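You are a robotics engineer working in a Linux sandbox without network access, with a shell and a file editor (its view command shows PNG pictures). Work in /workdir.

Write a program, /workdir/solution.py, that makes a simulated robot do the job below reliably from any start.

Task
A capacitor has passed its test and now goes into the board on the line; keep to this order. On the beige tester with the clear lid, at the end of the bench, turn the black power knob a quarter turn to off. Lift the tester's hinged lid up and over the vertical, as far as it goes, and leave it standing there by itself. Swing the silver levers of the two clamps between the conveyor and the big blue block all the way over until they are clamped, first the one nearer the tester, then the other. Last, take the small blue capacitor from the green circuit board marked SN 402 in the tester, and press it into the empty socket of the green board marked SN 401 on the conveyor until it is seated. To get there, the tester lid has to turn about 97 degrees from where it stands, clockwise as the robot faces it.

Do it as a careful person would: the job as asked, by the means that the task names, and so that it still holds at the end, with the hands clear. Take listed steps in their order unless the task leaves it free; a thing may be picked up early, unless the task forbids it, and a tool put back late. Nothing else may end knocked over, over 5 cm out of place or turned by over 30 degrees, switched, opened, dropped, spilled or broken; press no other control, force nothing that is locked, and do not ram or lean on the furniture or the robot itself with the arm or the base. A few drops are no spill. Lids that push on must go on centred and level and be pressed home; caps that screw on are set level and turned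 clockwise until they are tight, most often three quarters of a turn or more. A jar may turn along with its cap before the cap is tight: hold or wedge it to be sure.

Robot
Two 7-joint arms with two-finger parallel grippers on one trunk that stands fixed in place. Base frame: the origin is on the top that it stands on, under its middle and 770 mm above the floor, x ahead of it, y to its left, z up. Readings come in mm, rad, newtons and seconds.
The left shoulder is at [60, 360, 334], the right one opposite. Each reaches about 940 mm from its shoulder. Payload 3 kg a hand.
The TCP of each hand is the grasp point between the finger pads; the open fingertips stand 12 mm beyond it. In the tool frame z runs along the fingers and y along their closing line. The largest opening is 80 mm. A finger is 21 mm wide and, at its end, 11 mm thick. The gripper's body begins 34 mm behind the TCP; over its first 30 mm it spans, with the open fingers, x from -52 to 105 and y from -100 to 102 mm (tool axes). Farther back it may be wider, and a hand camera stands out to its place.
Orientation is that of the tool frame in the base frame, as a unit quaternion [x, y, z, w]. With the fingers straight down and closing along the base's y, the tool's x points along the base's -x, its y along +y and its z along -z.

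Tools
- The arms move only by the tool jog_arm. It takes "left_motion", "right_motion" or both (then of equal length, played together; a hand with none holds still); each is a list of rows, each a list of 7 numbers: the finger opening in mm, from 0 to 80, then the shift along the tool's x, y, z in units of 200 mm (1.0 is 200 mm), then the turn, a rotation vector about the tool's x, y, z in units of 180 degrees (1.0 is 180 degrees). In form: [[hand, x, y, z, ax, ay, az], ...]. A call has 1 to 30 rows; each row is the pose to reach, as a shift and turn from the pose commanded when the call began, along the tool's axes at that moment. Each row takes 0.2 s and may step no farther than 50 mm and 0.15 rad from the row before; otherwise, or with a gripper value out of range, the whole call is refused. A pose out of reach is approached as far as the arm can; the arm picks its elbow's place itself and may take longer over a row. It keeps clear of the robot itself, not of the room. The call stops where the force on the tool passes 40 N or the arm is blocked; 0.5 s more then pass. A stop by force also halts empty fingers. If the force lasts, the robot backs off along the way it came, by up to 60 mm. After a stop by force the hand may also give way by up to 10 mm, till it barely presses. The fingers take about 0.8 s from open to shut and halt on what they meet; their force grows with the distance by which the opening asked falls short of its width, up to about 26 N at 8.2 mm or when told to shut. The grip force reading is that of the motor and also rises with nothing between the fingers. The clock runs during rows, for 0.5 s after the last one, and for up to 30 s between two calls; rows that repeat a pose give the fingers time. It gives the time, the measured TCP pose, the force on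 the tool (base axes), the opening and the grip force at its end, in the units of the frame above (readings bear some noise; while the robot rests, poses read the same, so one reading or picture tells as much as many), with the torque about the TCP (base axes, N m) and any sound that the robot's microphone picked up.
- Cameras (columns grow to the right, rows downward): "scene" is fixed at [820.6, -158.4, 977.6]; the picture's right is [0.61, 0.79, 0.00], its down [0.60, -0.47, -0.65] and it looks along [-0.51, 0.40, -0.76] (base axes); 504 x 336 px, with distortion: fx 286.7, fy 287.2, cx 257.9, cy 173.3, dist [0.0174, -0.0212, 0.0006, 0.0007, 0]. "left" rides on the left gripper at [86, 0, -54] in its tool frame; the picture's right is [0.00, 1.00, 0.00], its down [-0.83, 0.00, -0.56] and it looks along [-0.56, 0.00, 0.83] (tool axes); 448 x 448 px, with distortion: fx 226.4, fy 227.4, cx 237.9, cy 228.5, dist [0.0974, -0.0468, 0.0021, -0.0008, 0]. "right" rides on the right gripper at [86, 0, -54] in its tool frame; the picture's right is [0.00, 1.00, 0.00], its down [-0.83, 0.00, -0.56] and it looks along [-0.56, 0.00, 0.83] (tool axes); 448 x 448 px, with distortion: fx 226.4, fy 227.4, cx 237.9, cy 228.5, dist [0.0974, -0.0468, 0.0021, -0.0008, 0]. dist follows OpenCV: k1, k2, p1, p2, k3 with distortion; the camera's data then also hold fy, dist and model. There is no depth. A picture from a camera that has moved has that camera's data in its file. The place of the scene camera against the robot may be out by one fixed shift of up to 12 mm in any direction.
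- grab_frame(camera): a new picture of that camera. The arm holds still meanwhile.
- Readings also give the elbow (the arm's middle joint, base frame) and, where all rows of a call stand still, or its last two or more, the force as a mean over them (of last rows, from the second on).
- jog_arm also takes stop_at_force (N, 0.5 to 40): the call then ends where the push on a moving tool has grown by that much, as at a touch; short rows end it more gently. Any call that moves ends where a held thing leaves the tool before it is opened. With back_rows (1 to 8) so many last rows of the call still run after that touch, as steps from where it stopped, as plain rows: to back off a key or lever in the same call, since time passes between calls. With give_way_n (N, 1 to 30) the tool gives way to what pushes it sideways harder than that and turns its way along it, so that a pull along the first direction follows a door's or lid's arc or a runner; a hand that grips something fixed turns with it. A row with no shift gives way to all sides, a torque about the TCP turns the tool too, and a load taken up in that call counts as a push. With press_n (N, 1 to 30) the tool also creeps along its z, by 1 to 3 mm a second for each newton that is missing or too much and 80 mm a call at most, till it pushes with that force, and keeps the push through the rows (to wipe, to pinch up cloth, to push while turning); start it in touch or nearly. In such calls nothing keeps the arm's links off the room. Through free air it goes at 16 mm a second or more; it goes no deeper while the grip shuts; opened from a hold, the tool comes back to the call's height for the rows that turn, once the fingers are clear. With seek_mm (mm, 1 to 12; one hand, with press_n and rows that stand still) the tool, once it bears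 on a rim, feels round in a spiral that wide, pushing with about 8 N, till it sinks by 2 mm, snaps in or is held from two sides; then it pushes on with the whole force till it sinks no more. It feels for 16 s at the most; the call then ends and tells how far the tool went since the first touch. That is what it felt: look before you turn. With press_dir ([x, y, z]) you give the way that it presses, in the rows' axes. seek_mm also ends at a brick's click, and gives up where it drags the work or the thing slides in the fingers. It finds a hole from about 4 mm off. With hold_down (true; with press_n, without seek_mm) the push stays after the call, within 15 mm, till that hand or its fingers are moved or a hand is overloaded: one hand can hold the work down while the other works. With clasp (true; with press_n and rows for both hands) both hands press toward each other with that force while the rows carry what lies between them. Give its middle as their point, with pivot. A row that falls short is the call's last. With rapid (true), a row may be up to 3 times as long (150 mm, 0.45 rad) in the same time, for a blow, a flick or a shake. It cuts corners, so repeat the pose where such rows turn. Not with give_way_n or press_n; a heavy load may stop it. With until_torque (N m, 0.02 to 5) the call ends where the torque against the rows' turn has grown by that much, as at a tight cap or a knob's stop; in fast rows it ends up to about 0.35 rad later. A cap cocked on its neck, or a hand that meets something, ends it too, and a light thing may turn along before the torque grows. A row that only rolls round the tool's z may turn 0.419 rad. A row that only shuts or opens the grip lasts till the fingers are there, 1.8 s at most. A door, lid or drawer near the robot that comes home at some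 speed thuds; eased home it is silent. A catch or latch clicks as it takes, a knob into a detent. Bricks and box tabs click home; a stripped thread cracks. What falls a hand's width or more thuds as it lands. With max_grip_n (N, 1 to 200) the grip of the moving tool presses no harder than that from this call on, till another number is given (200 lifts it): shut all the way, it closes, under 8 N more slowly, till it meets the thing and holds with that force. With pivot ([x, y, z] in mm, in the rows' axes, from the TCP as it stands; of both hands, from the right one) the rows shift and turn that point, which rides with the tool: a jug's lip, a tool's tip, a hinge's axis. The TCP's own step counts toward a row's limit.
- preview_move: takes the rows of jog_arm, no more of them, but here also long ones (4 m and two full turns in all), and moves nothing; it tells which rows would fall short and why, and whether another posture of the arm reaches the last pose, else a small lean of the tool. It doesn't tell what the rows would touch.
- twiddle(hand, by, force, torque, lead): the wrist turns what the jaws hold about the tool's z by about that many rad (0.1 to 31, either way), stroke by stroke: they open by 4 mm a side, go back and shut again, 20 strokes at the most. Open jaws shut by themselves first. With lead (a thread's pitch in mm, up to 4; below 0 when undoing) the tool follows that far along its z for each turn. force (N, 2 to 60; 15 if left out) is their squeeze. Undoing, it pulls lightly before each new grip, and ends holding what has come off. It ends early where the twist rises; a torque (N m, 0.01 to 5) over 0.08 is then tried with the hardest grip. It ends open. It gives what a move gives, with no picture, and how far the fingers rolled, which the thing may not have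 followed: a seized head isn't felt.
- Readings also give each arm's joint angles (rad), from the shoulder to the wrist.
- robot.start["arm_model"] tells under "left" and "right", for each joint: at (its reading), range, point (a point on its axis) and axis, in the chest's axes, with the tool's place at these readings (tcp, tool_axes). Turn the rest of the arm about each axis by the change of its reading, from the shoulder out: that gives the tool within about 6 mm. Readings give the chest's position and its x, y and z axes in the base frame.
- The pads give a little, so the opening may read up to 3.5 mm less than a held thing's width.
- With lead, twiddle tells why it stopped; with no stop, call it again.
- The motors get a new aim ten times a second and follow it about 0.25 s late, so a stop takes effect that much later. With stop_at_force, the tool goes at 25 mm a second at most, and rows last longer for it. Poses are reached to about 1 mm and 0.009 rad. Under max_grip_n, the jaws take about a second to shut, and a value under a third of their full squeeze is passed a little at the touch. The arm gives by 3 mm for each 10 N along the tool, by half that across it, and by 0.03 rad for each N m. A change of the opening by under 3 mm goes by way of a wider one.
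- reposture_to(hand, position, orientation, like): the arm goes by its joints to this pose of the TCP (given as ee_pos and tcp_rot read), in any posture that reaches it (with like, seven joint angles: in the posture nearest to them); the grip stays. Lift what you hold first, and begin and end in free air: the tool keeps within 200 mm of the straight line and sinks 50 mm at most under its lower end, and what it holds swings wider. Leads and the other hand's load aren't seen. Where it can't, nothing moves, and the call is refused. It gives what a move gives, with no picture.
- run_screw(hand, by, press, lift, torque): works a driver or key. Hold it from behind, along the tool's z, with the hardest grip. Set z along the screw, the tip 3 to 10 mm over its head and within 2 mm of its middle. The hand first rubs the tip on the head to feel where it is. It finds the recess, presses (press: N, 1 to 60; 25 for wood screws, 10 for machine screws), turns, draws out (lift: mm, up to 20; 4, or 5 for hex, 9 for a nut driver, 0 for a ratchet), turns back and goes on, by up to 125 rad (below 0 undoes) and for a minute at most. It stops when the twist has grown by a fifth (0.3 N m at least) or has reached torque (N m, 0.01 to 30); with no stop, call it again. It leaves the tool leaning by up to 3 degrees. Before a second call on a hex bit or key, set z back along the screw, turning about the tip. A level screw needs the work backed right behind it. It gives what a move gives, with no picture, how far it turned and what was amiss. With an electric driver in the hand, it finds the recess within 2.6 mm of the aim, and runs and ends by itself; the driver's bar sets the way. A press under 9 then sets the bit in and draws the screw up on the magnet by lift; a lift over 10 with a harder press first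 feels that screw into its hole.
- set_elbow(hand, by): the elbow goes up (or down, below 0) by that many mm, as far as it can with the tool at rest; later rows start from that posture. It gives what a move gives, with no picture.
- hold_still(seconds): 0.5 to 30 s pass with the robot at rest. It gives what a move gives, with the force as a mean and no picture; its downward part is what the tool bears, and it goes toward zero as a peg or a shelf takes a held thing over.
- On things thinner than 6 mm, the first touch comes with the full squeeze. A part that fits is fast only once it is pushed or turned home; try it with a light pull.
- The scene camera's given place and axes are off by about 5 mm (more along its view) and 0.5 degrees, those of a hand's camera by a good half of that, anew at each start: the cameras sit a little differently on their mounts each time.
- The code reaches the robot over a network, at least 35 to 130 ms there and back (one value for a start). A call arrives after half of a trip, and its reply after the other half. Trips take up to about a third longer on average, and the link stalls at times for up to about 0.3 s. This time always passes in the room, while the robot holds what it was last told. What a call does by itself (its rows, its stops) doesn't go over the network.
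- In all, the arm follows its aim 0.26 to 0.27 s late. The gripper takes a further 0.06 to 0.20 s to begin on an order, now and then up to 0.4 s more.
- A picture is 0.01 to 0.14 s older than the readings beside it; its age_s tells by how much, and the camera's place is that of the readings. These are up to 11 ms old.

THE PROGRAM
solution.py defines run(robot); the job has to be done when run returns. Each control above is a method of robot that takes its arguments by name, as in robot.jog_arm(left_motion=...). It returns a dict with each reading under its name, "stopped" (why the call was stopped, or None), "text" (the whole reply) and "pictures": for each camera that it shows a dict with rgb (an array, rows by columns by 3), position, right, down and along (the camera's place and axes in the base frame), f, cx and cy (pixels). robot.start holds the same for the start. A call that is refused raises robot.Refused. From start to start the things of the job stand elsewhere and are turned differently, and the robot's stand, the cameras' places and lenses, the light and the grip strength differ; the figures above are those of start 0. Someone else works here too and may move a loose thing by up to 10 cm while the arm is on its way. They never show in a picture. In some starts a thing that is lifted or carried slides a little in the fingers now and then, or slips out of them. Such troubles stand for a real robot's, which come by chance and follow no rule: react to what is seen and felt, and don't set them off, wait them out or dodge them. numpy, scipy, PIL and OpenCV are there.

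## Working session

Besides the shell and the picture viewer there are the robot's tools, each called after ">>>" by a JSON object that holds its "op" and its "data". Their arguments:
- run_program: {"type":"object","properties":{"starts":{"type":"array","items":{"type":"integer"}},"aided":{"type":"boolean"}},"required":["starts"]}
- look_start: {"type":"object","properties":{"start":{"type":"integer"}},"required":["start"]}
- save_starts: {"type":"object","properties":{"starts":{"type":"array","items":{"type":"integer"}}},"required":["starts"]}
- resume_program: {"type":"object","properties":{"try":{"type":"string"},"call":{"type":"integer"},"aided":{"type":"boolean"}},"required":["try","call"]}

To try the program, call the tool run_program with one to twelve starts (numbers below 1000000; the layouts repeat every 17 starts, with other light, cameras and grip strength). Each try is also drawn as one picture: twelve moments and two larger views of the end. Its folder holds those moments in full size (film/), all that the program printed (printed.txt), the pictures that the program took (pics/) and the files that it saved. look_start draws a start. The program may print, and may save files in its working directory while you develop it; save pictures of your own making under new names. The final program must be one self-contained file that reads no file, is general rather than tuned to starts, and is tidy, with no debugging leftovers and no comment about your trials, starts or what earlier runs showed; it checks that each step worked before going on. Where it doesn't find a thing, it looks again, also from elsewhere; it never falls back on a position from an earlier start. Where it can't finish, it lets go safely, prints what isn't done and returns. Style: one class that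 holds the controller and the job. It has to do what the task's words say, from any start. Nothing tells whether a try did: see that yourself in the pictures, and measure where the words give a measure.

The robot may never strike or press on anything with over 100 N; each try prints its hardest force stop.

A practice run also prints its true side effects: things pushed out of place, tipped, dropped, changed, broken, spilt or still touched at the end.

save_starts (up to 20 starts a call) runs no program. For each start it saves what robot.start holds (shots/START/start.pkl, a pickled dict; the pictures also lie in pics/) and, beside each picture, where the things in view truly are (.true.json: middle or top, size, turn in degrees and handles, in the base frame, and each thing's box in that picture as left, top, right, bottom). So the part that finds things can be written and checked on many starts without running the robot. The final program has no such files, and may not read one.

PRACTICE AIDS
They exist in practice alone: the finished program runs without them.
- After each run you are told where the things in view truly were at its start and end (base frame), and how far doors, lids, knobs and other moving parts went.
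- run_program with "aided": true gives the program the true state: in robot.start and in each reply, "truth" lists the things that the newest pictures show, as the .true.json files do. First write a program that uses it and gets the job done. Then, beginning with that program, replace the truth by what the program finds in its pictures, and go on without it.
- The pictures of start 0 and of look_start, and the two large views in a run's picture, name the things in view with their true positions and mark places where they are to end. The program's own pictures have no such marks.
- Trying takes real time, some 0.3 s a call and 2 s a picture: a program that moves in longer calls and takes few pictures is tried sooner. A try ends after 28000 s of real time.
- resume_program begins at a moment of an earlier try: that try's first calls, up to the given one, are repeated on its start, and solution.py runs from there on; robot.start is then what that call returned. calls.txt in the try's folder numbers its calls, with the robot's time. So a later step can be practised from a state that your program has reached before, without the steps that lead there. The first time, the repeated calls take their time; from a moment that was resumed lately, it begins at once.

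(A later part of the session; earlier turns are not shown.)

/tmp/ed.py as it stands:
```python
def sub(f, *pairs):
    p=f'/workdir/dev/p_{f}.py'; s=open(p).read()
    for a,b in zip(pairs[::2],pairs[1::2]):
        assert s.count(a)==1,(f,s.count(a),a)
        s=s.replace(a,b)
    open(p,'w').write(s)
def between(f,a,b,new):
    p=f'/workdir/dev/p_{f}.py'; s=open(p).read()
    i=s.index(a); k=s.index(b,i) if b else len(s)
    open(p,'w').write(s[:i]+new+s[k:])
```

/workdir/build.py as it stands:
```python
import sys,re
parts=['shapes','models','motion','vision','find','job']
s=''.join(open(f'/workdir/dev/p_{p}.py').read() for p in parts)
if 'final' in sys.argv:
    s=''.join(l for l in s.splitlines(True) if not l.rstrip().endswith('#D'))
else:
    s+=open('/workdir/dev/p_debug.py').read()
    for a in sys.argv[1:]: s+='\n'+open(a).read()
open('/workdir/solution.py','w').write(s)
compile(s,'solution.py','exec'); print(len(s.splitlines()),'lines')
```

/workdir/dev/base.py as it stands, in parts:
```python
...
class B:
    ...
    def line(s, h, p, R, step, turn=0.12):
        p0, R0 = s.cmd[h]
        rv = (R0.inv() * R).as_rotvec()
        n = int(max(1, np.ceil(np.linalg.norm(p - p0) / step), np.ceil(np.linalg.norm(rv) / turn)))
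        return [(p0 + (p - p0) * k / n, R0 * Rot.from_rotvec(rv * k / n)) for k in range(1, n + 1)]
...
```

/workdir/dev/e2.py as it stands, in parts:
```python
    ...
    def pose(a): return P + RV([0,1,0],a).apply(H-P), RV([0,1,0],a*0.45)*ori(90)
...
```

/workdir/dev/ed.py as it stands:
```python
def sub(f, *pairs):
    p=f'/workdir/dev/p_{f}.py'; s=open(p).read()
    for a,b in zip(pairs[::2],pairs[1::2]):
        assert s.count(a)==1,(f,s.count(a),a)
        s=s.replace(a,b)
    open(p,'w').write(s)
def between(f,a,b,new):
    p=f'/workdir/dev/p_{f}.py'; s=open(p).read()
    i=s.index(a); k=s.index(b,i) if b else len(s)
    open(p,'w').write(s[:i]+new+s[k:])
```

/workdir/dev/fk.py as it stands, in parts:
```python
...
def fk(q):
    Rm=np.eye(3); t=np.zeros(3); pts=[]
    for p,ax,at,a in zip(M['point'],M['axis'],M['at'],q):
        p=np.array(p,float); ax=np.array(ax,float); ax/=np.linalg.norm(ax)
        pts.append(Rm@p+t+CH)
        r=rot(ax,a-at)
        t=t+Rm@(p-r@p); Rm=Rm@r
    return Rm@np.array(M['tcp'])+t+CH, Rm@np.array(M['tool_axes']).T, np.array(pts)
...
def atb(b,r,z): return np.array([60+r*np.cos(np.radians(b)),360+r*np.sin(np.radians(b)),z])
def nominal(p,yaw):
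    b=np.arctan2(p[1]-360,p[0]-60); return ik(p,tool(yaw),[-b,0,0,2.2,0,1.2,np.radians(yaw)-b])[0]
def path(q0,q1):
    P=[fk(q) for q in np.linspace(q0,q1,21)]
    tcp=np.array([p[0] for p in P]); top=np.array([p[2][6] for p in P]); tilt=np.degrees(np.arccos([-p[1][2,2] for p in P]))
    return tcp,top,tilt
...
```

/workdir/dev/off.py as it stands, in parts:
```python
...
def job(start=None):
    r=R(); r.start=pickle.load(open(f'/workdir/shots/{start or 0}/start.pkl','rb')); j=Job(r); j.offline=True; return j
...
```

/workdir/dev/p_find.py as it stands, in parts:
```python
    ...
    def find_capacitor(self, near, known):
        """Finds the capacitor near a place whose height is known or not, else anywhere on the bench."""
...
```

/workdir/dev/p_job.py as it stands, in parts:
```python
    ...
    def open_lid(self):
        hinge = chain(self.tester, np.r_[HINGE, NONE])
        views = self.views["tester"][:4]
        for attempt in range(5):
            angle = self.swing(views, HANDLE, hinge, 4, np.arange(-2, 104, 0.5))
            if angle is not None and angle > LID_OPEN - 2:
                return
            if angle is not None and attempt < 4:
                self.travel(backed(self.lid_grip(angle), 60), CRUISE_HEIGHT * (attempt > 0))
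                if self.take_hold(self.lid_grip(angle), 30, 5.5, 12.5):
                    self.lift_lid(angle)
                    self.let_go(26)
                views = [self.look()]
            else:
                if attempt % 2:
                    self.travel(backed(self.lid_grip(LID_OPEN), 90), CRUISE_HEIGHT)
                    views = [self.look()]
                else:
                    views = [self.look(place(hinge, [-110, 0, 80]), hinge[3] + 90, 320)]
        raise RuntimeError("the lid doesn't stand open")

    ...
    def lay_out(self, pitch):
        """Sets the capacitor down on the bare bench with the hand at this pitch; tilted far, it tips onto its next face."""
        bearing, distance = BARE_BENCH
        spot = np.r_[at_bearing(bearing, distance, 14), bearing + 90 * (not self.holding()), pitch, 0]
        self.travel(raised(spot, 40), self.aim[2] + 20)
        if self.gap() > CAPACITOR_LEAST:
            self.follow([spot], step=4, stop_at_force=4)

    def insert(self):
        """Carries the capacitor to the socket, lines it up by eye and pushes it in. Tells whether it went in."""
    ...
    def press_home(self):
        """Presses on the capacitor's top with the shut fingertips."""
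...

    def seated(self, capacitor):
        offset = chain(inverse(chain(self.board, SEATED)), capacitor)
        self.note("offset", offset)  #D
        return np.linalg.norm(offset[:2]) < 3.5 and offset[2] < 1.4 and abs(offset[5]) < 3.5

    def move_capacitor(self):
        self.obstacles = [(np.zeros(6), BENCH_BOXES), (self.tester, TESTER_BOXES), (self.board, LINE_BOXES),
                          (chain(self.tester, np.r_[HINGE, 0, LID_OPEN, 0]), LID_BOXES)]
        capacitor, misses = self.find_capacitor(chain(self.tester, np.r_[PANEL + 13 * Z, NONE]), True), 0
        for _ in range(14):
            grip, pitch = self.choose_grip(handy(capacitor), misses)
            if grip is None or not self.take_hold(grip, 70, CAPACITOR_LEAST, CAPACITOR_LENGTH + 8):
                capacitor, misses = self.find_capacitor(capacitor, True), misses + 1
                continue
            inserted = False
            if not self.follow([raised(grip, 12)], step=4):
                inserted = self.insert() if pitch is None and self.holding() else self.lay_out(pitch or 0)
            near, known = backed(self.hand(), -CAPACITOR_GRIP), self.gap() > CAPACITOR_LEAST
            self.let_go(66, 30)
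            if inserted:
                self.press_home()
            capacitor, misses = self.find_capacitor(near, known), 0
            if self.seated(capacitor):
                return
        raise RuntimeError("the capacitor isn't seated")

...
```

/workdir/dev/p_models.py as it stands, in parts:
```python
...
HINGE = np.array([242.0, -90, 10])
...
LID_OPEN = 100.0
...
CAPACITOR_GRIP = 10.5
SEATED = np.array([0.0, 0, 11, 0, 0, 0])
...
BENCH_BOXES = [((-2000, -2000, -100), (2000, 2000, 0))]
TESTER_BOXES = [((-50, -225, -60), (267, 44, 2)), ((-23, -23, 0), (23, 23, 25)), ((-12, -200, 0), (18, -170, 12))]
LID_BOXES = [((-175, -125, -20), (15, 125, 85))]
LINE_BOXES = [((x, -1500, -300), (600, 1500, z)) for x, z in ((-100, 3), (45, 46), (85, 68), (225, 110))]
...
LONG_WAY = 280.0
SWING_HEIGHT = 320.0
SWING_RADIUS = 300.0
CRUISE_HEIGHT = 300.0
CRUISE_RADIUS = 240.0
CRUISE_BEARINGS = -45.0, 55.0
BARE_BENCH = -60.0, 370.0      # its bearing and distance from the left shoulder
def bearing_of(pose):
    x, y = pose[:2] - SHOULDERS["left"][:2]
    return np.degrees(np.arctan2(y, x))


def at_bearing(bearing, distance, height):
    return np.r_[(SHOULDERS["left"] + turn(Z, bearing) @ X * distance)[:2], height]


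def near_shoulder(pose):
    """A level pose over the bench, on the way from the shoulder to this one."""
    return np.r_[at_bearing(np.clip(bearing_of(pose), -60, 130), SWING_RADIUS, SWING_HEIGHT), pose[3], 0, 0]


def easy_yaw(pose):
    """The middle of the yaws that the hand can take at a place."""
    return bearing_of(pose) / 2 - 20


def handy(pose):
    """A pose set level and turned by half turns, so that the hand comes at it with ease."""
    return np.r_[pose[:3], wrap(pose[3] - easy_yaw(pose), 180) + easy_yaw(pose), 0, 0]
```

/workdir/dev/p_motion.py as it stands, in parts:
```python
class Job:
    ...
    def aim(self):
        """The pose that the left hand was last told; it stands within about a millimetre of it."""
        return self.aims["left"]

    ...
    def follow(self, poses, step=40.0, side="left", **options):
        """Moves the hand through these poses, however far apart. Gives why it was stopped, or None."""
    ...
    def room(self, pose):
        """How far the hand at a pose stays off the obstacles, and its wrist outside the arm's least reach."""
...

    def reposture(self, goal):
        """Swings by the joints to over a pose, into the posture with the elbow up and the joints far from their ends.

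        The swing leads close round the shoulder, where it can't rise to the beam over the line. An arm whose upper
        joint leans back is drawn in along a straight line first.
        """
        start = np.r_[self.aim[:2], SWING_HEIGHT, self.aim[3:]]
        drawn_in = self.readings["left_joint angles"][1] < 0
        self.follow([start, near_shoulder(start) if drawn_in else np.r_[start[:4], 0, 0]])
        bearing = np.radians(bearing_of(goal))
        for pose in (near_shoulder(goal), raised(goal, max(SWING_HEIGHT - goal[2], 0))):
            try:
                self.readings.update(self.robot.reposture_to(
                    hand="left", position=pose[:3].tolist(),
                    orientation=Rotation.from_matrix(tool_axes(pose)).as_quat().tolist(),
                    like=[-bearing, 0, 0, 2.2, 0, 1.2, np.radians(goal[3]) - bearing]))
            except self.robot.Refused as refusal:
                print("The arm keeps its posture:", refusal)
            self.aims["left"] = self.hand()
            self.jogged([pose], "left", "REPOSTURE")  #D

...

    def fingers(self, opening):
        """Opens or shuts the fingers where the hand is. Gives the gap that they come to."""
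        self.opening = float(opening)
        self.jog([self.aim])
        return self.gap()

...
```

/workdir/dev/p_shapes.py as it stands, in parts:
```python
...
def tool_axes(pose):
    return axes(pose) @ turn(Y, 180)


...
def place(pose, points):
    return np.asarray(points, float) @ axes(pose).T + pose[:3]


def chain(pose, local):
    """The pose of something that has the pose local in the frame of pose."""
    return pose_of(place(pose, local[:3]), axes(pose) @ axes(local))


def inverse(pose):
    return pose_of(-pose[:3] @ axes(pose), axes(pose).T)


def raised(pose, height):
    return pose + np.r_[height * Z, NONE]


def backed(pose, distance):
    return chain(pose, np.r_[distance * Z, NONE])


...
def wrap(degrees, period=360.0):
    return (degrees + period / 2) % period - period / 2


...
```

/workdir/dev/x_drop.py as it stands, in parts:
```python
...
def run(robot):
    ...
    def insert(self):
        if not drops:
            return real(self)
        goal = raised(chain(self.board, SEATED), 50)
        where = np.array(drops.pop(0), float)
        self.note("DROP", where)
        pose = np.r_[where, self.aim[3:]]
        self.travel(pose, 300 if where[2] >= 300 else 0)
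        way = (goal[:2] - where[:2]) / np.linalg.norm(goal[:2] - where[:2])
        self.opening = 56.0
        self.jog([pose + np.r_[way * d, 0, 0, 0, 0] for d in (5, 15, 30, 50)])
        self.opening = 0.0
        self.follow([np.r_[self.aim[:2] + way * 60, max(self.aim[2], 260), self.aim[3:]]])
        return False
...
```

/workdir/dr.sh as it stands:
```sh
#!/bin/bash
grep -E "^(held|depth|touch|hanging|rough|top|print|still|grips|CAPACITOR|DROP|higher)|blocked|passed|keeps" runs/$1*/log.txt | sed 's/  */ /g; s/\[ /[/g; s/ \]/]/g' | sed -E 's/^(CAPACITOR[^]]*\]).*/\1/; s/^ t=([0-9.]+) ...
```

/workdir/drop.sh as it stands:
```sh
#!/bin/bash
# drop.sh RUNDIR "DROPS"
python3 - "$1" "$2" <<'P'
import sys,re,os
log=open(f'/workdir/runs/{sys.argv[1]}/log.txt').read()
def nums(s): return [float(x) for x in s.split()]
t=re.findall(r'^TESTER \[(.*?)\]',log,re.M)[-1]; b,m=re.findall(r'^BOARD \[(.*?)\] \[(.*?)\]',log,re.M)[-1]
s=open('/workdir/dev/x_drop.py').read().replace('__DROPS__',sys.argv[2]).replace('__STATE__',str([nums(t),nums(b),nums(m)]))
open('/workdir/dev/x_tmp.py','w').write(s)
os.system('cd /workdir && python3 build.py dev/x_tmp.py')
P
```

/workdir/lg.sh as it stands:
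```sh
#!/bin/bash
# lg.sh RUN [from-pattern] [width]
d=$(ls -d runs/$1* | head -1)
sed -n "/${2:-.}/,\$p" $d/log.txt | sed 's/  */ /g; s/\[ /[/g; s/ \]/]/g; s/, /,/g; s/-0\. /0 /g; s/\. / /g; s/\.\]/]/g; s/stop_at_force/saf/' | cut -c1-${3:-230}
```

```bash
cd /workdir && cat sheet.py | head -20; cat dev/off.py | head -50; python3 sheet.py runs/022_start36 1 3 4 5 10 11 12
```

```text
import pickle,cv2,numpy as np,sys,glob
d=sys.argv[1]; ids=[int(a) for a in sys.argv[3:]]; k=float(sys.argv[2])
ims=[]
for i in ids:
    f=glob.glob(f'{d}/**/shot{i:02d}.pkl',recursive=True)[0]
    p=pickle.load(open(f,'rb')); im=np.zeros((448,504 if p['cam']=='scene' else 448,3),np.uint8); a=p['rgb'][:,:,::-1]; im[:a.shape[0],:a.shape[1]]=a
    im=cv2.resize(im,(int(448*k),int(448*k)),interpolation=cv2.INTER_CUBIC); cv2.putText(im,str(i),(5,25),0,0.8,(0,0,255),2); ims.append(im)
c=3 if k<1.3 else 2
c=min(c,len(ims))
while len(ims)%c: ims.append(ims[0]*0)
cv2.imwrite('v/s.png',np.vstack([np.hstack(ims[i:i+c]) for i in range(0,len(ims),c)]))
import sys,pickle,json,glob; sys.path.insert(0,'/workdir/dev')
exec(open('/workdir/solution.py').read())
from cam import ld,pad
class R: pass
def job(start=None):
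    r=R(); r.start=pickle.load(open(f'/workdir/shots/{start or 0}/start.pkl','rb')); j=Job(r); j.offline=True; return j
def lv(j,d,i):
    p=ld(d,i); h=p['cam']
    j.readings.update({h+'_ee_pos':p[h+'_p'],h+'_tcp_rot':p[h+'_q'],h+'_finger_gap':p[h+'_gap']})
    if 'mount' in p: j.mount=p['mount']
    return j.develop(p,h)
def draw(v,view,items,k=3,box=None,reach=2):
    im=cv2.resize(view['rgb'][:,:,::-1],None,fx=k,fy=k,interpolation=cv2.INTER_CUBIC); allp=[]
    for shape,pose in items:
        pts,n,px,f=v.match(view,shape,pose,reach); q=v.project(view,place(pose,pts)); allp.append(q)
        for a,b,ok,nn in zip(q,px,f,n):
            good=ok and abs((a-b)@nn)<1
            cv2.circle(im,tuple(np.rint((a+.5)*k-.5).astype(int)),1,(0,255,255) if good else (0,0,255),-1)
    if box is None: return im
    c=np.vstack(allp).mean(0); x,y=np.clip(c-box/2,0,448-box).astype(int); return im[y*k:(y+box)*k,x*k:(x+box)*k]
def truth(s,name):
    return [t for c in ('scene','left','right') for t in json.load(open(f'/workdir/shots/{s}/pics/000_{c}.true.json'))['things'] if name in t['name']][0]
```

View /workdir/v/s.png

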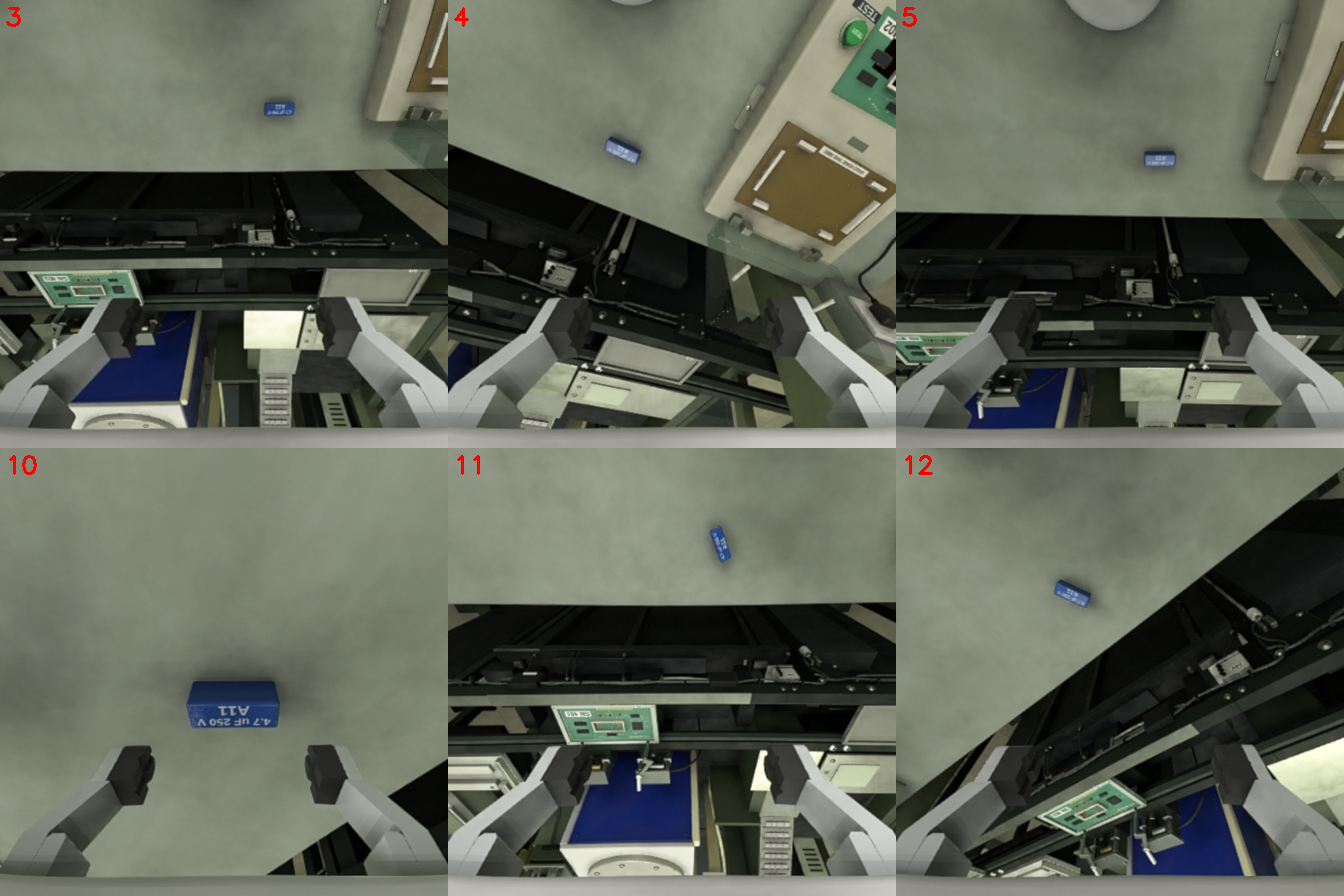

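```bash
cd /workdir && cat > /tmp/e.py <<'E'
exec(open('/workdir/dev/ed.py').read())
between('motion','    def reposture(self, goal):','    def fingers(self','''    def reposture(self, pose):
        """Goes to a pose by the joints, into the posture with the elbow up. Gives why it was stopped, or None."""
        bearing = np.radians(bearing_of(pose))
        try:
            self.readings.update(self.robot.reposture_to(
                hand="left", position=pose[:3].tolist(),
                orientation=Rotation.from_matrix(tool_axes(pose)).as_quat().tolist(),
                like=[-bearing, 0, 0, 2.2, 0, 1.2, np.radians(pose[3]) - bearing]))
        except self.robot.Refused:
            self.note("REFUSED", pose)  #D
            return self.follow([pose])
        self.aims["left"] = self.hand()
        self.jogged([pose], "left", "REPOSTURE")  #D
        return self.readings["stopped"]

    def go_round(self, goal):
        """Swings close round the shoulder to over a pose. Gives why it was stopped, or None.

        That keeps what is carried over the bench, and the wrist under the beam of the line. An arm whose second
        joint leans back would rise as it changes its posture far out, so it is drawn in first.
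        """
        start = np.r_[self.aim[:2], SWING_HEIGHT, self.aim[3:]]
        ends = [np.clip(bearing_of(pose), *SWING_BEARINGS) for pose in (start, goal)]
        drawn_in = at_bearing(ends[0], DRAWN_IN, SWING_HEIGHT) if self.readings["left_joint angles"][1] < 0 else start[:3]
        stopped = self.follow([start, np.r_[drawn_in, start[3], 0, 0]])
        for bearing, yaw in np.linspace([ends[0], start[3]], [ends[1], goal[3]], 2 + int(np.ptp(ends) // 70))[1:]:
            stopped = stopped or self.reposture(np.r_[at_bearing(bearing, SWING_RADIUS, SWING_HEIGHT), yaw, 0, 0])
        return stopped or self.reposture(raised(goal, max(SWING_HEIGHT - goal[2], 0)))

    def go_over(self, goal, height):
        """Goes up, across at this height or where there is room, and down. Gives why it was stopped, or None."""
        across = np.array([self.aim, goal])
        across[:, 2] = max(*across[:, 2], height)
        while across[0, 2] < SWING_HEIGHT and min(map(self.room, np.linspace(*across, 7))) < 0:
            across[:, 2] += 20
            self.note("higher", across[0, 2])  #D
        return self.follow([*across, goal])

    def travel(self, goal, height=0.0):
        """Goes to a pose through free air; round the shoulder if the way is long or the arm doesn't get there."""
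        for again in (False, True):
            far = again or np.linalg.norm(goal[:2] - self.aim[:2]) > LONG_WAY
            stopped = (far and self.go_round(goal)) or self.go_over(goal, height) or ""
            if "force" in stopped or (again and "blocked" in stopped):
                raise RuntimeError("something is in the arm's way")
            if "left the tool" in stopped or np.linalg.norm(self.aim[:3] - goal[:3]) < 15:
                return

''')
between('models','SWING_HEIGHT = 320.0','BARE_BENCH','''SWING_HEIGHT = 320.0
SWING_RADIUS = 250.0
SWING_BEARINGS = -60.0, 130.0
DRAWN_IN = 320.0
''')
between('models','def near_shoulder(pose):','def easy_yaw','')
s=open('/workdir/dev/p_job.py').read().replace('CRUISE_HEIGHT','SWING_HEIGHT'); open('/workdir/dev/p_job.py','w').write(s)
sub('job','''    def seated(self, capacitor):
''','''    def in_socket(self, capacitor, proud):
        """Whether the capacitor lies in the line's socket, no more than this over its seat."""
''','offset[2] < 1.4 and abs(offset[5]) < 3.5','offset[2] < proud and abs(offset[5]) < 2.5 * proud',
'''            if inserted:
                self.press_home()
            capacitor, misses = self.find_capacitor(near, known), 0
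            if self.seated(capacitor):
                return
''','''            capacitor, misses = chain(self.board, SEATED) if inserted else self.find_capacitor(near, known), 0
            if self.in_socket(capacitor, 4.0):
                self.press_home()
                capacitor = self.find_capacitor(near if inserted else capacitor, True)
                if self.in_socket(capacitor, 1.4):
                    return
''')
E
python3 /tmp/e.py; sed -i 's/self.find_capacitor(near if inserted else capacitor, True)/self.find_capacitor(capacitor, True)/' dev/p_job.py; ./drop.sh 021_start36 "[(120,640,300),(200,560,300),(300,360,300),(574,74,200)]"; python3 - <<'E'
import sys; sys.path.insert(0,'/workdir/dev')
from fk import *
for b in (-60,0,60,90,130):
    q=nominal(atb(b,250,320),0); print(b,q,fk(q)[2][3])
E
```

```text
1012 lines
-60 [ 1.05 -1.03  0.    2.92  0.    1.26  1.05] [-54.35 558.07 567.17]
0 [-0.   -1.03  0.    2.92  0.    1.26  0.  ] [-168.72  360.    567.16]
60 [-1.05 -1.03  0.    2.92  0.    1.26 -1.05] [-54.36 161.92 567.16]
90 [-1.57 -1.03  0.    2.92  0.    1.26 -1.57] [ 60.   131.28 567.16]
130 [-2.27 -1.03  0.    2.92  0.    1.26 -2.27] [207.02 184.8  567.17]
```

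>>> {"op": "resume_program", "data": {"try": "021_start36", "call": 77}}

```text
start 36: the program ran to its end; ended at 246 s after 54 calls; force stops 0; side effects: cap was dropped, not set down; cap was not pressed home; picture: runs/024_start36/film.png
truly, at the start (base frame, mm): tester power switch middle [45.0, 800.0, 70.0], turned to 90.0 degrees (shut 0.0, open 90.0); tester lid middle [200.0, 710.0, 94.0], turned to -0.0 degrees (shut 0.0, open 100.0); left swing clamp middle [664.0, 151.0, 199.0], turned to 0.0 degrees (shut 0.0, open 58.0); right swing clamp middle [664.0, 23.0, 198.0], turned to 0.0 degrees (shut 0.0, open 58.0); blue capacitor middle [42.0, 710.0, 73.0], turned -90.0 degrees; board SN 401 socket top [574.0, 74.0, 157.0], turned -90.0 degrees; circuit board middle [574.0, 74.0, 159.0], turned -90.0 degrees; board carrier middle [574.0, 74.0, 156.0], turned -90.0 degrees; circuit board middle [42.0, 710.0, 64.0], turned -90.0 degrees; test button middle [48.0, 615.0, 65.0], slid to -0.0 (shut 0.0, open 3.0); board tester cord middle [207.0, 936.0, 10.0]; board tester plug middle [338.0, 980.0, 95.0], turned -90.0 degrees
truly, at the end (base frame, mm): tester power switch middle [45.0, 800.0, 70.0], turned to 0.0 degrees (shut 0.0, open 90.0); tester lid middle [326.0, 710.0, 152.0], turned to 99.9 degrees (shut 0.0, open 100.0); left swing clamp middle [644.0, 137.0, 199.0], turned to 58.0 degrees (shut 0.0, open 58.0); right swing clamp middle [644.0, 9.0, 198.0], turned to 58.0 degrees (shut 0.0, open 58.0); blue capacitor middle [264.0, 503.0, 10.0], turned 173.0 degrees; board SN 401 socket top [574.0, 73.0, 157.0], turned -90.0 degrees; board carrier middle [574.0, -426.0, 156.0], turned -90.0 degrees; small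 pin header middle [675.0, -358.0, 165.0], turned -115.0 degrees; small pin header middle [678.0, -382.0, 165.0], turned -68.0 degrees; small pin header middle [675.0, -430.0, 165.0], turned -74.0 degrees; small pin header middle [681.0, -406.0, 165.0], turned -71.0 degrees; test button middle [48.0, 615.0, 65.0], slid to -0.0 (shut 0.0, open 3.0); lamp switch middle [330.0, -495.0, 65.0], turned to 0.0 degrees (shut 0.0, open 90.0); small pin header middle [704.0, -362.0, 165.0], turned -77.0 degrees; small pin header middle [701.0, -410.0, 165.0], turned -83.0 degrees; small pin header middle [707.0, -386.0, 165.0], turned -80.0 degrees
truly, parts that move: tester power switch turns from 0 (shut) to 90 (open) degrees: 90 at the start, -0 to 90 on the way, 0 at the end; tester lid turns from 0 (shut) to 100 (open) degrees: -0 at the start, -0 to 99.9 on the way, 99.9 at the end; left swing clamp turns from 0 (shut) to 58 (open) degrees: 0 at the start, 0 to 58 on the way, 58 at the end; right swing clamp turns from 0 (shut) to 58 (open) degrees: 0 at the start, 0 to 58 on the way, 58 at the end; test button slides from 0 (shut) to 3 (open) mm: -0 at the start, -0 to -0 on the way, -0 at the end; left clamp piston slides from 0 (shut) to 4 (open) mm: 1.6 at the start, 1.6 to 1.6 on the way, 1.6 at the end; left socket contact slides from 0 (shut) to 2 (open) mm: -0 at the start, -0 to -0 on the way, -0 at the end; lamp switch turns from 0 (shut) to 90 (open) degrees: 0 at the start, 0 to 0 on the way, 0 at the end
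STOP the capacitor lies where the hand can't get at it drops left 2
```

```bash
cd /workdir && ./dr.sh 024; ./lg.sh 024 "DROP .200" 250 | head -30;  ls runs/024_start36/*.pkl | tail -1; python3 sheet.py runs/024_start36 1.4 9 10 12 13
```

```text
 C 0.91 [49.97 710.1 73.43 3.02 0. -1.43];st 1.0;pr 0.31;
DROP [120. 640. 300.];rough [123.88 643.16 60. 5.54 0. 0.] [120.3 639.51 79.37 5.06 0. 0.];
 C 0.86 [121.95 639.76 70.29 4.2 0. -1.69];st 1.0;pr 0.3;
DROP [200. 560. 300.];rough [251.86 500.19 60. 83.99 0. 0.] [263.62 502. 17.18 83.77 0. 0.];
 C 0.88 [263.25 503.09 10.54 83.75 0. 1.1];
DROP [200 560 300]
 t=222.7 l 12 [201.6 561.4 298.5 4.1 0.1 0] e [1.6 1.4 -1.5 -0.1 0.1 0] F [0.0,0.3,0.2] T [0.01,0.01,0.0] g 49.3 43.1 J [-1.72 -1.3 0.7 2.92 0.67 1.47 -1.51] E [153 84 480] 
 t=224.1 l 4 [229.6 520.2 300.7 4.2 0.2 0.1] e [-0.8 -0.1 0.7 0.1 0.2 0.1] F [-0.4,0.3,0.3] T [-0.02,0.02,0.0] g 56.2 0.1 thud,thud J [-1.6 -1.43 0.73 2.93 0.72 1.58 -1.39] E [123 60 438] 
 t=225.5 l 4 [264.3 472.3 301.6 4.4 -0.1 -0] e [-2.4 -0.4 1.4 0.2 -0.2 -0] F [-0.5,-0.2,0.6] T [0.03,0.01,-0.02] g 0.1 31.9 J [-1.44 -1.51 0.78 2.92 0.78 1.67 -1.21] E [77 43 411] 
 t=226.9 l 1 [264.3 472.3 301.5 4.4 -0.1 -0] e [-1.6 -0.3 0.8 0.1 -0.1 -0] F [-0.1,-0.1,0.5] T [-0.02,0.0,-0.01] g 65.9 0.2 J [-1.44 -1.51 0.78 2.92 0.78 1.67 -1.21] E [77 43 411] 
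 t=228.3 l 4 [265 471.7 331.5 4.4 -0.1 -0] e [-0.9 -0.8 0.8 0.1 -0.1 -0] F [-0.1,0.5,0.1] T [0.01,-0.01,-0.01] g 65.9 0.0 J [-1.48 -1.49 0.7 2.85 0.71 1.71 -1.21] E [84 45 422] 
 t=230.1 l 6 [230.4 473.7 409.5 -0.2 -0.2 -0.1] e [-2.3 1.4 0.3 -0.2 -0.2 -0.1] F [-0.3,1.0,-0.9] T [0.0,0.0,-0.04] g 79.6 0.1 J [-1.52 -1.43 0.47 2.7 0.49 1.82 -1.32] E [79 55 453] 
shot 9
 t=233.6 l 14 [333 443.5 319.3 59 0.2 -0] e [0.1 -1.9 0.7 0 0.2 -0] F [-0.2,0.2,0.8] T [0.01,0.0,-0.01] g 79.6 0.1 J [-1.45 -1.45 0.88 2.75 0.88 1.7 -0.12] E [87 48 425] 
shot 10
 t=235.9 l 8 [217.2 482 328.2 83.7 -0.2 0] e [2.3 -1.3 -0.6 -0.3 -0.2 0] F [0.4,0.4,0.0] T [0.01,0.01,0.03] g 79.6 0.1 J [-1.53 -1.58 0.61 2.92 0.62 1.75 0.06] E [93 41 399] 
shot 11
rough [251.86 500.19 60 83.99 0 0] [263.62 502 17.18 83.77 0 0]
farther -3.82
farther -3.26
farther -0.42
farther 3.37
farther 7.15
 t=239.0 l 12 [331.7 492.2 165.1 58.9 0 0] e [0 -0.1 -0.4 0.1 0 0] F [0.1,0.6,0.1] T [-0.03,-0.03,0.02] g 79.6 0.1 J [-1.52 -1.12 1.32 2.91 1.23 1.19 -0.25] E [125 78 488] 
shot 12
farther -12.87
farther -15.77
farther -18.31
farther -20.47
farther -22.24
farther -23.62
farther -24.59
farther -25.15
farther -25.3
farther -25.04
runs/024_start36/shot13.pkl
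```

View /workdir/v/s.png

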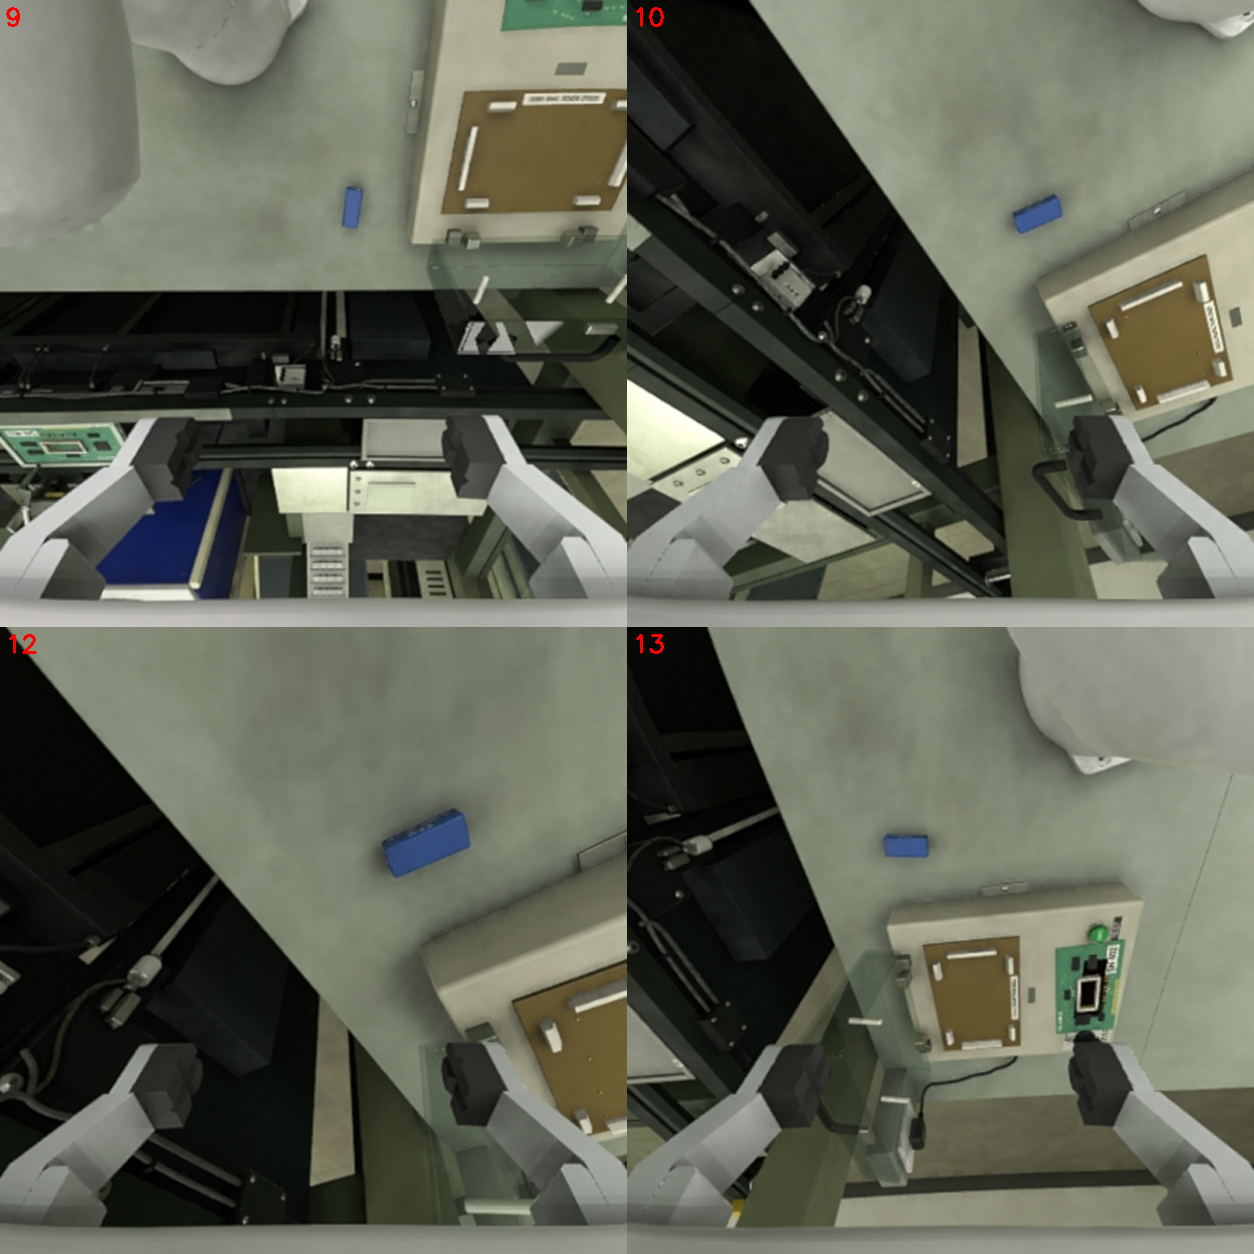

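```bash
cd /workdir && python3 build.py && cat > /tmp/cov.py <<'E'
exec(open('/workdir/dev/off.py').read())
j=job(0)
def setup(dx,dy):
    j.tester=np.array([45.+dx,800+dy,60,0,0,0]); j.board=np.array([574.+dx,74+dy,157,0,0,0])
    j.obstacles=[(np.zeros(6), BENCH_BOXES), (j.tester, TESTER_BOXES), (j.board, LINE_BOXES),(chain(j.tester, np.r_[HINGE, 0, LID_OPEN, 0]), LID_BOXES)]
def first(cap,ways):
    for k,(s,p,r) in enumerate(ways):
        g=backed(np.r_[cap[:3]+3*Z,wrap(cap[3]+s),p,r],CAPACITOR_GRIP)
        if abs(g[3]-easy_yaw(g))<105 and j.room(g)>0 and j.room(backed(g,35))>0: return k
    return None
A=[(s+f,p,0) for s in (0,90,15,-15,60,120) for p in (0,15,-15,30,45) for f in (0,180)]
B=A+[(s+f,p,r) for r in (10,-10) for s in (0,90,15,-15,60,120) for p in (0,15,-15,30,45) for f in (0,180)]
rng=np.random.default_rng(0)
for dx,dy in ((0,0),(-50,-50)):
    setup(dx,dy); res={}
    for _ in range(150):
        b=rng.uniform(-35,92); r=250+(max(b-31,0)/61*70)+rng.normal(8,22)
        p=at_bearing(b,r,10); l=place(inverse(j.tester),p)
        on=(-45<l[0]<262)and(-220<l[1]<39)
        if on: p[2]=72
        if p[0]>385+dx: continue
        cap=handy(np.r_[p,rng.uniform(-90,90) if rng.random()<0.5 else rng.normal(0,10),0,0])
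        key=(int(b//20)*20,on); a=first(cap,A) is not None; bb=a or first(cap,B[len(A):]) is not None
        res.setdefault(key,[]).append((a,bb))
    print(dx,dy,{k:(len(v),*np.sum(v,0).tolist()) for k,v in sorted(res.items())})
E
time python3 /tmp/cov.py
```

```text
971 lines
0 0 {(-40, np.False_): (16, 16, 16), (-20, np.False_): (24, 24, 24), (0, np.False_): (22, 22, 22), (20, np.False_): (30, 20, 23), (40, np.False_): (12, 0, 0), (40, np.True_): (8, 4, 7), (60, np.True_): (27, 27, 27), (80, np.True_): (11, 11, 11)}
-50 -50 {(-40, np.False_): (22, 22, 22), (-20, np.False_): (18, 18, 18), (0, np.False_): (24, 17, 22), (20, np.False_): (19, 0, 1), (40, np.False_): (5, 0, 0), (40, np.True_): (17, 0, 0), (60, np.True_): (36, 26, 26), (80, np.True_): (7, 7, 7)}
real	1m3.714s
user	1m0.361s
sys	0m0.199s
```

```bash
cd /workdir && python3 - <<'E'
s=open('/workdir/dev/x_drop.py').read()
s=s.replace('''        pose = np.r_[where, self.aim[3:]]
''','''        pose = np.r_[where[:3], self.aim[3:]]
        if len(where) > 3:
            pose[3:] = where[3], where[4], 0
            self.travel(pose, 200)
            self.fingers(60); self.follow([backed(self.aim, 50)]); self.follow([np.r_[self.aim[:2], 250, self.aim[3], 0, 0]]); self.fingers(0)
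            return False
''')
open('/workdir/dev/x_drop.py','w').write(s)
E
./drop.sh 021_start36 "[(300,300,300),(260,100,45,-50,55),(574,74,200)]"
```

```text
1017 lines
```

>>> {"op": "resume_program", "data": {"try": "021_start36", "call": 77}}

```text
start 36: the program ran to its end; ended at 414 s after 150 calls; force stops 0; side effects: none; picture: runs/025_start36/film.png
truly, at the start (base frame, mm): tester power switch middle [45.0, 800.0, 70.0], turned to 90.0 degrees (shut 0.0, open 90.0); tester lid middle [200.0, 710.0, 94.0], turned to -0.0 degrees (shut 0.0, open 100.0); left swing clamp middle [664.0, 151.0, 199.0], turned to 0.0 degrees (shut 0.0, open 58.0); right swing clamp middle [664.0, 23.0, 198.0], turned to 0.0 degrees (shut 0.0, open 58.0); blue capacitor middle [42.0, 710.0, 73.0], turned -90.0 degrees; board SN 401 socket top [574.0, 74.0, 157.0], turned -90.0 degrees; circuit board middle [574.0, 74.0, 159.0], turned -90.0 degrees; board carrier middle [574.0, 74.0, 156.0], turned -90.0 degrees; circuit board middle [42.0, 710.0, 64.0], turned -90.0 degrees; test button middle [48.0, 615.0, 65.0], slid to -0.0 (shut 0.0, open 3.0); board tester cord middle [207.0, 936.0, 10.0]; board tester plug middle [338.0, 980.0, 95.0], turned -90.0 degrees
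truly, at the end (base frame, mm): tester power switch middle [45.0, 800.0, 70.0], turned to 0.0 degrees (shut 0.0, open 90.0); tester lid middle [326.0, 710.0, 152.0], turned to 99.9 degrees (shut 0.0, open 100.0); left swing clamp middle [644.0, 137.0, 199.0], turned to 58.0 degrees (shut 0.0, open 58.0); right swing clamp middle [644.0, 9.0, 198.0], turned to 58.0 degrees (shut 0.0, open 58.0); blue capacitor middle [573.0, 71.0, 170.0], turned -90.0 degrees; board SN 401 socket top [574.0, 72.0, 157.0], turned -90.0 degrees; left clamp piston middle [618.0, 142.0, 169.0], slid to 1.6 (shut 0.0, open 4.0); circuit board middle [574.0, 72.0, 159.0], turned -90.0 degrees; right clamp piston middle [618.0, 15.0, 169.0], slid to 1.6 (shut 0.0, open 4.0); board carrier middle [574.0, 73.0, 156.0], turned -90.0 degrees; board carrier middle [574.0, -426.0, 156.0], turned -90.0 degrees; small pin header middle [675.0, -358.0, 165.0], turned -115.0 degrees; small pin header middle [678.0, -382.0, 165.0], turned -68.0 degrees; small pin header middle [675.0, -430.0, 165.0], turned -74.0 degrees; small pin header middle [681.0, -406.0, 165.0], turned -71.0 degrees; lamp switch middle [330.0, -495.0, 65.0], turned to 0.0 degrees (shut 0.0, open 90.0)
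truly, parts that move: tester power switch turns from 0 (shut) to 90 (open) degrees: 90 at the start, -0 to 90 on the way, 0 at the end; tester lid turns from 0 (shut) to 100 (open) degrees: -0 at the start, -0 to 99.9 on the way, 99.9 at the end; left swing clamp turns from 0 (shut) to 58 (open) degrees: 0 at the start, 0 to 58 on the way, 58 at the end; right swing clamp turns from 0 (shut) to 58 (open) degrees: 0 at the start, 0 to 58 on the way, 58 at the end; test button slides from 0 (shut) to 3 (open) mm: -0 at the start, -0 to -0 on the way, -0 at the end; left clamp piston slides from 0 (shut) to 4 (open) mm: 1.6 at the start, 1.6 to 1.6 on the way, 1.6 at the end; left socket contact slides from 0 (shut) to 2 (open) mm: -0 at the start, -0 to 0.6 on the way, -0 at the end; lamp switch turns from 0 (shut) to 90 (open) degrees: 0 at the start, 0 to 0 on the way, 0 at the end
seated; drops left 0
```

```bash
cd /workdir && ./dr.sh 025; ./lg.sh 025 "DROP .574" 150 | sed -E 's/ e \[[^]]*\]//' | head -40
```

```text
 C 0.88 [49.85 710.16 73.56 2.68 0. -2.11];st 1.0;pr 0.31;
DROP [300. 300. 300.];rough [300.82 292.92 60. 3.1 0. 0.] [302.1 298.81 18.67 5.44 0. 0.];
 C 0.91 [304.25 299.4 11.13 4.57 0. 1.31];grips 13 [306.96 299.61 24.28 4.57 15. 0.] 15;
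 C 0.98 [247.3 43.69 10.67 -59.14 0. 0.97];st 1.0;pr 0.37;
DROP [260. 100. 45. -50. 55.];rough [259.62 85.92 60. -49.93 0. 0.] [268.95 88.74 18.78 -49.78 0. 0.];
 C 0.87 [270.49 87.72 9.56 -49.81 0. 1.01];st 1.0;pr 0.11;
DROP [574. 74. 200.];rough [658.85 97.77 60. -56.52 0. 0.] [579.23 72.24 171.42 -57.75 0. 0.];
 C 0.88 [575.85 71.69 172.32 -55.65 0. -0.44];grips 5 [573.61 70.16 185.47 34.35 -15. -0.] -15;
 C 0.84 [249.84 39.93 11.12 -59.9 0. -1.08];st 1.0;pr 0.12;held 0.82 [1.43 -0.06 -10.85 0.2 -1.13 0.01];held 0.93 [1.29 -0.14 -10.62 -0.55 -0.92 -0.61];touch 4.55;depth 0.05;top 3.69;
 C 0.83 [573.36 71.25 168.19 -1.25 0. 2.82];
DROP [574 74 200]
 t=293.5 l 11 [269.6 88 319.2 -49.8 0.1 -0] F [0.7,-0.2,-0.6] T [-0.03,-0.03,0.0] g 49.0 43.1 J [-1.33 0.91 2.34 2.66 -0.63 1
REFUSED [278.46 238.44 320 -49.81 0 0]
 t=295.3 l 6 [278.6 238.7 319.4 -49.8 -0.1 0.2] F [0.8,0.2,-0.4] T [-0.02,0.0,0.04] g 49.0 43.6 J [-1.72 1.38 2.41 2.86 -0
REFUSED [574 74 320 -49.81 0.03 -0.01]
 t=298.2 l 11 [573.6 73.8 322.3 -49.8 -0.1 0.2] F [0.3,-0.4,-0.2] T [-0.02,-0.04,0.01] g 49.0 42.7 J [-0.75 0.78 1.56 1.8
 t=300.4 l 8 [574.2 76 199.5 -49.8 -0.1 -0.3] F [-0.9,-0.3,-0.4] T [-0.01,-0.05,-0.02] g 49.0 43.7 J [-0.67 0.88 1.35 1.99 
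 t=301.8 l 4 [535.4 41.3 199.5 -49.7 0 0.3] F [-0.6,0.3,-0.2] T [0.01,0.02,0.02] g 56.0 0.1 J [-0.63 0.85 1.38 2.05 -0.96 1.
 t=303.3 l 5 [491.4 0.6 260.2 -49.7 0 0.1] F [0.9,-0.4,-0.9] T [-0.02,0.0,-0.01] g 0.1 30.2 J [-0.63 0.79 1.52 2.05 -0.86 1.2
 t=304.7 l 1 [491.4 0.6 260.1 -49.7 0 0.1] F [0.2,0.1,0.5] T [-0.04,-0.01,0.01] g 65.8 0.1 J [-0.63 0.79 1.52 2.05 -0.86 1.21 0.4
 t=306.1 l 4 [491.8 0.4 290.4 -49.7 0 0.1] F [0.0,-0.6,0.0] T [0.0,0.03,-0.01] g 65.8 0.0 J [-0.65 0.76 1.58 2.02 -0.82 1.25 0.38
 t=309.3 l 13 [459.9 1 409 0 0 -0.1] F [-0.4,0.6,0.4] T [0.02,0.03,-0.01] g 79.6 0.0 J [-0.86 0.51 1.82 1.93 -0.5 1.37 1.1] 
shot 17
 t=311.2 l 6 [459.3 1.9 319.5 0 0 -0.1] F [-0.3,-1.1,0.0] T [-0.03,-0.02,0.02] g 79.6 0.0 J [-0.8 0.52 1.68 2.1 -0.56 1.17 
 t=314.9 l 1 [301.1 294.1 319.8 -31.6 -0.1 -0.2] F [-0.7,0.5,0.5] T [-0.05,0.01,0.0] g 79.6 0.0 REPOSTURE J [0.24 -1
 t=317.9 l 1 [706.1 183.9 319.7 -31.8 0.1 0.1] F [0.1,-0.7,-0.9] T [0.04,0.0,-0.01] g 79.6 0.2 REPOSTURE J [0.29 0.39 -0
 t=319.5 l 5 [704.6 183.4 319 -31.2 0.1 0.1] F [-0.7,-0.6,-0.7] T [0.0,-0.01,0.01] g 79.6 0.0 J [0.3 0.38 -0.03 1.58 0.0
shot 18
 t=321.1 l 4 [704.4 183.5 319.8 -31.2 0.1 0.1] F [0.0,0.1,-0.6] T [-0.04,-0.02,0.03] g 79.6 0.1 J [0.3 0.38 -0.03 1.58 
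 t=324.1 l 1 [246.4 193.6 319.5 -56.6 0 -0] F [0.6,0.4,-0.7] T [0.01,0.0,-0.01] g 79.6 0.0 REPOSTURE J [0.72 -1.03 0.01 2.92
 t=326.8 l 1 [505.5 -37.4 328.8 -56.6 0.1 -0.1] F [-0.3,0.3,-0.3] T [0.04,-0.01,0.0] g 79.6 0.1 REPOSTURE J [0.69 0.15 0.
 t=328.4 l 5 [504.2 -36.6 328.9 -56.6 0 -0] F [0.5,-0.1,-0.4] T [-0.02,-0.03,-0.03] g 79.6 0.0 J [0.69 0.14 0.04 1.89 -0.01
shot 19
rough [658.85 97.77 60 -56.52 0 0] [579.23 72.24 171.42 -57.75 0 0]
 t=331.1 l 10 [639.6 91.4 273.2 -32.6 0 0.3] F [-0.7,-1.1,-0.5] T [-0.01,0.0,0.02] g 79.6 0.1 J [0.51 0.32 -0.09 1.79 0.03 1
shot 20
 t=333.5 l 8 [574.1 22.6 280.4 -57.7 0 -0.2] F [0.8,-0.6,-0.6] T [-0.02,-0.02,0.01] g 79.6 0.1 J [0.56 0.25 0.02 1.88 0 1.02
shot 21
CAPACITOR 0.88 [575.85 71.69 172.32 -55.65 0 -0.44] [574.53 73.8 182.66 -56.06 0 0]
offset [2.49 -1.76 4.32 -55.61 0.01 -0.33]
grips 5 [573.61 70.16 185.47 34.35 -15 -0] -15
 t=339.1 l 20 [566.6 65.2 218.7 34.4 -14.9 -0.3] F [-0.3,-0.3,0.4] T [0.02,-0.01,-0.02] g 69.8 0.0 J [0.77 0.22 -0.2 2.1
 t=340.7 l 4 [569.1 67.9 201.6 34.4 -14.9 -0.3] F [-0.4,-0.4,-0.3] T [0.01,0.0,-0.01] g 69.8 0.1 {'saf': 8} J [0.76 0.2
 t=342.3 l 4 [572.2 70.2 185.8 34.4 -14.9 -0.3] F [-0.2,1.1,0.8] T [-0.01,-0.05,0.06] g 69.8 0.1 {'saf': 8} J [0.75 0.28 -
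 t=343.9 l 1 [571.7 69.6 185.7 34.2 -15 0.1] F [0.3,0.1,0.4] T [-0.01,0.0,0.0] g 18.1 43.5 J [0.76 0.28 -0.21 2.14 -0.
 t=345.5 l 5 [573.1 70.4 196.8 34.2 -15 0.1] F [-0.8,0.9,-0.7] T [-0.04,0.03,-0.03] g 18.1 42.8 J [0.75 0.26 -0.2 2.14 -0
 t=347.9 l 9 [573.6 69.7 320.5 34.2 0.1 0] F [-0.1,0.4,-0.5] T [-0.01,0.0,-0.01] g 18.1 42.8 J [0.69 0.14 -0.18 1.93 0.03 
 t=350.6 l 1 [184.7 143.6 320 30.3 0 0.1] F [-0.4,0.0,-0.5] T [-0.02,-0.03,0.03] g 18.1 43.0 REPOSTURE J [0.93 -1.03 0.11 2.9
 t=352.1 l 1 [244.9 39.6 320.1 30 -15.1 0.2] F [0.0,0.4,-0.7] T [-0.04,0.0,0.0] g 18.1 43.0 REPOSTURE J [0.7 -0.58 0.44 2.63
 t=355.9 l 11 [245.4 40.1 54.2 30 -14.7 -0] F [0.5,1.2,0.0] T [0.01,0.0,0.01] g 18.1 43.2 J [-0.74 -0.53 2.14 2.73 0.78 0.29 
```

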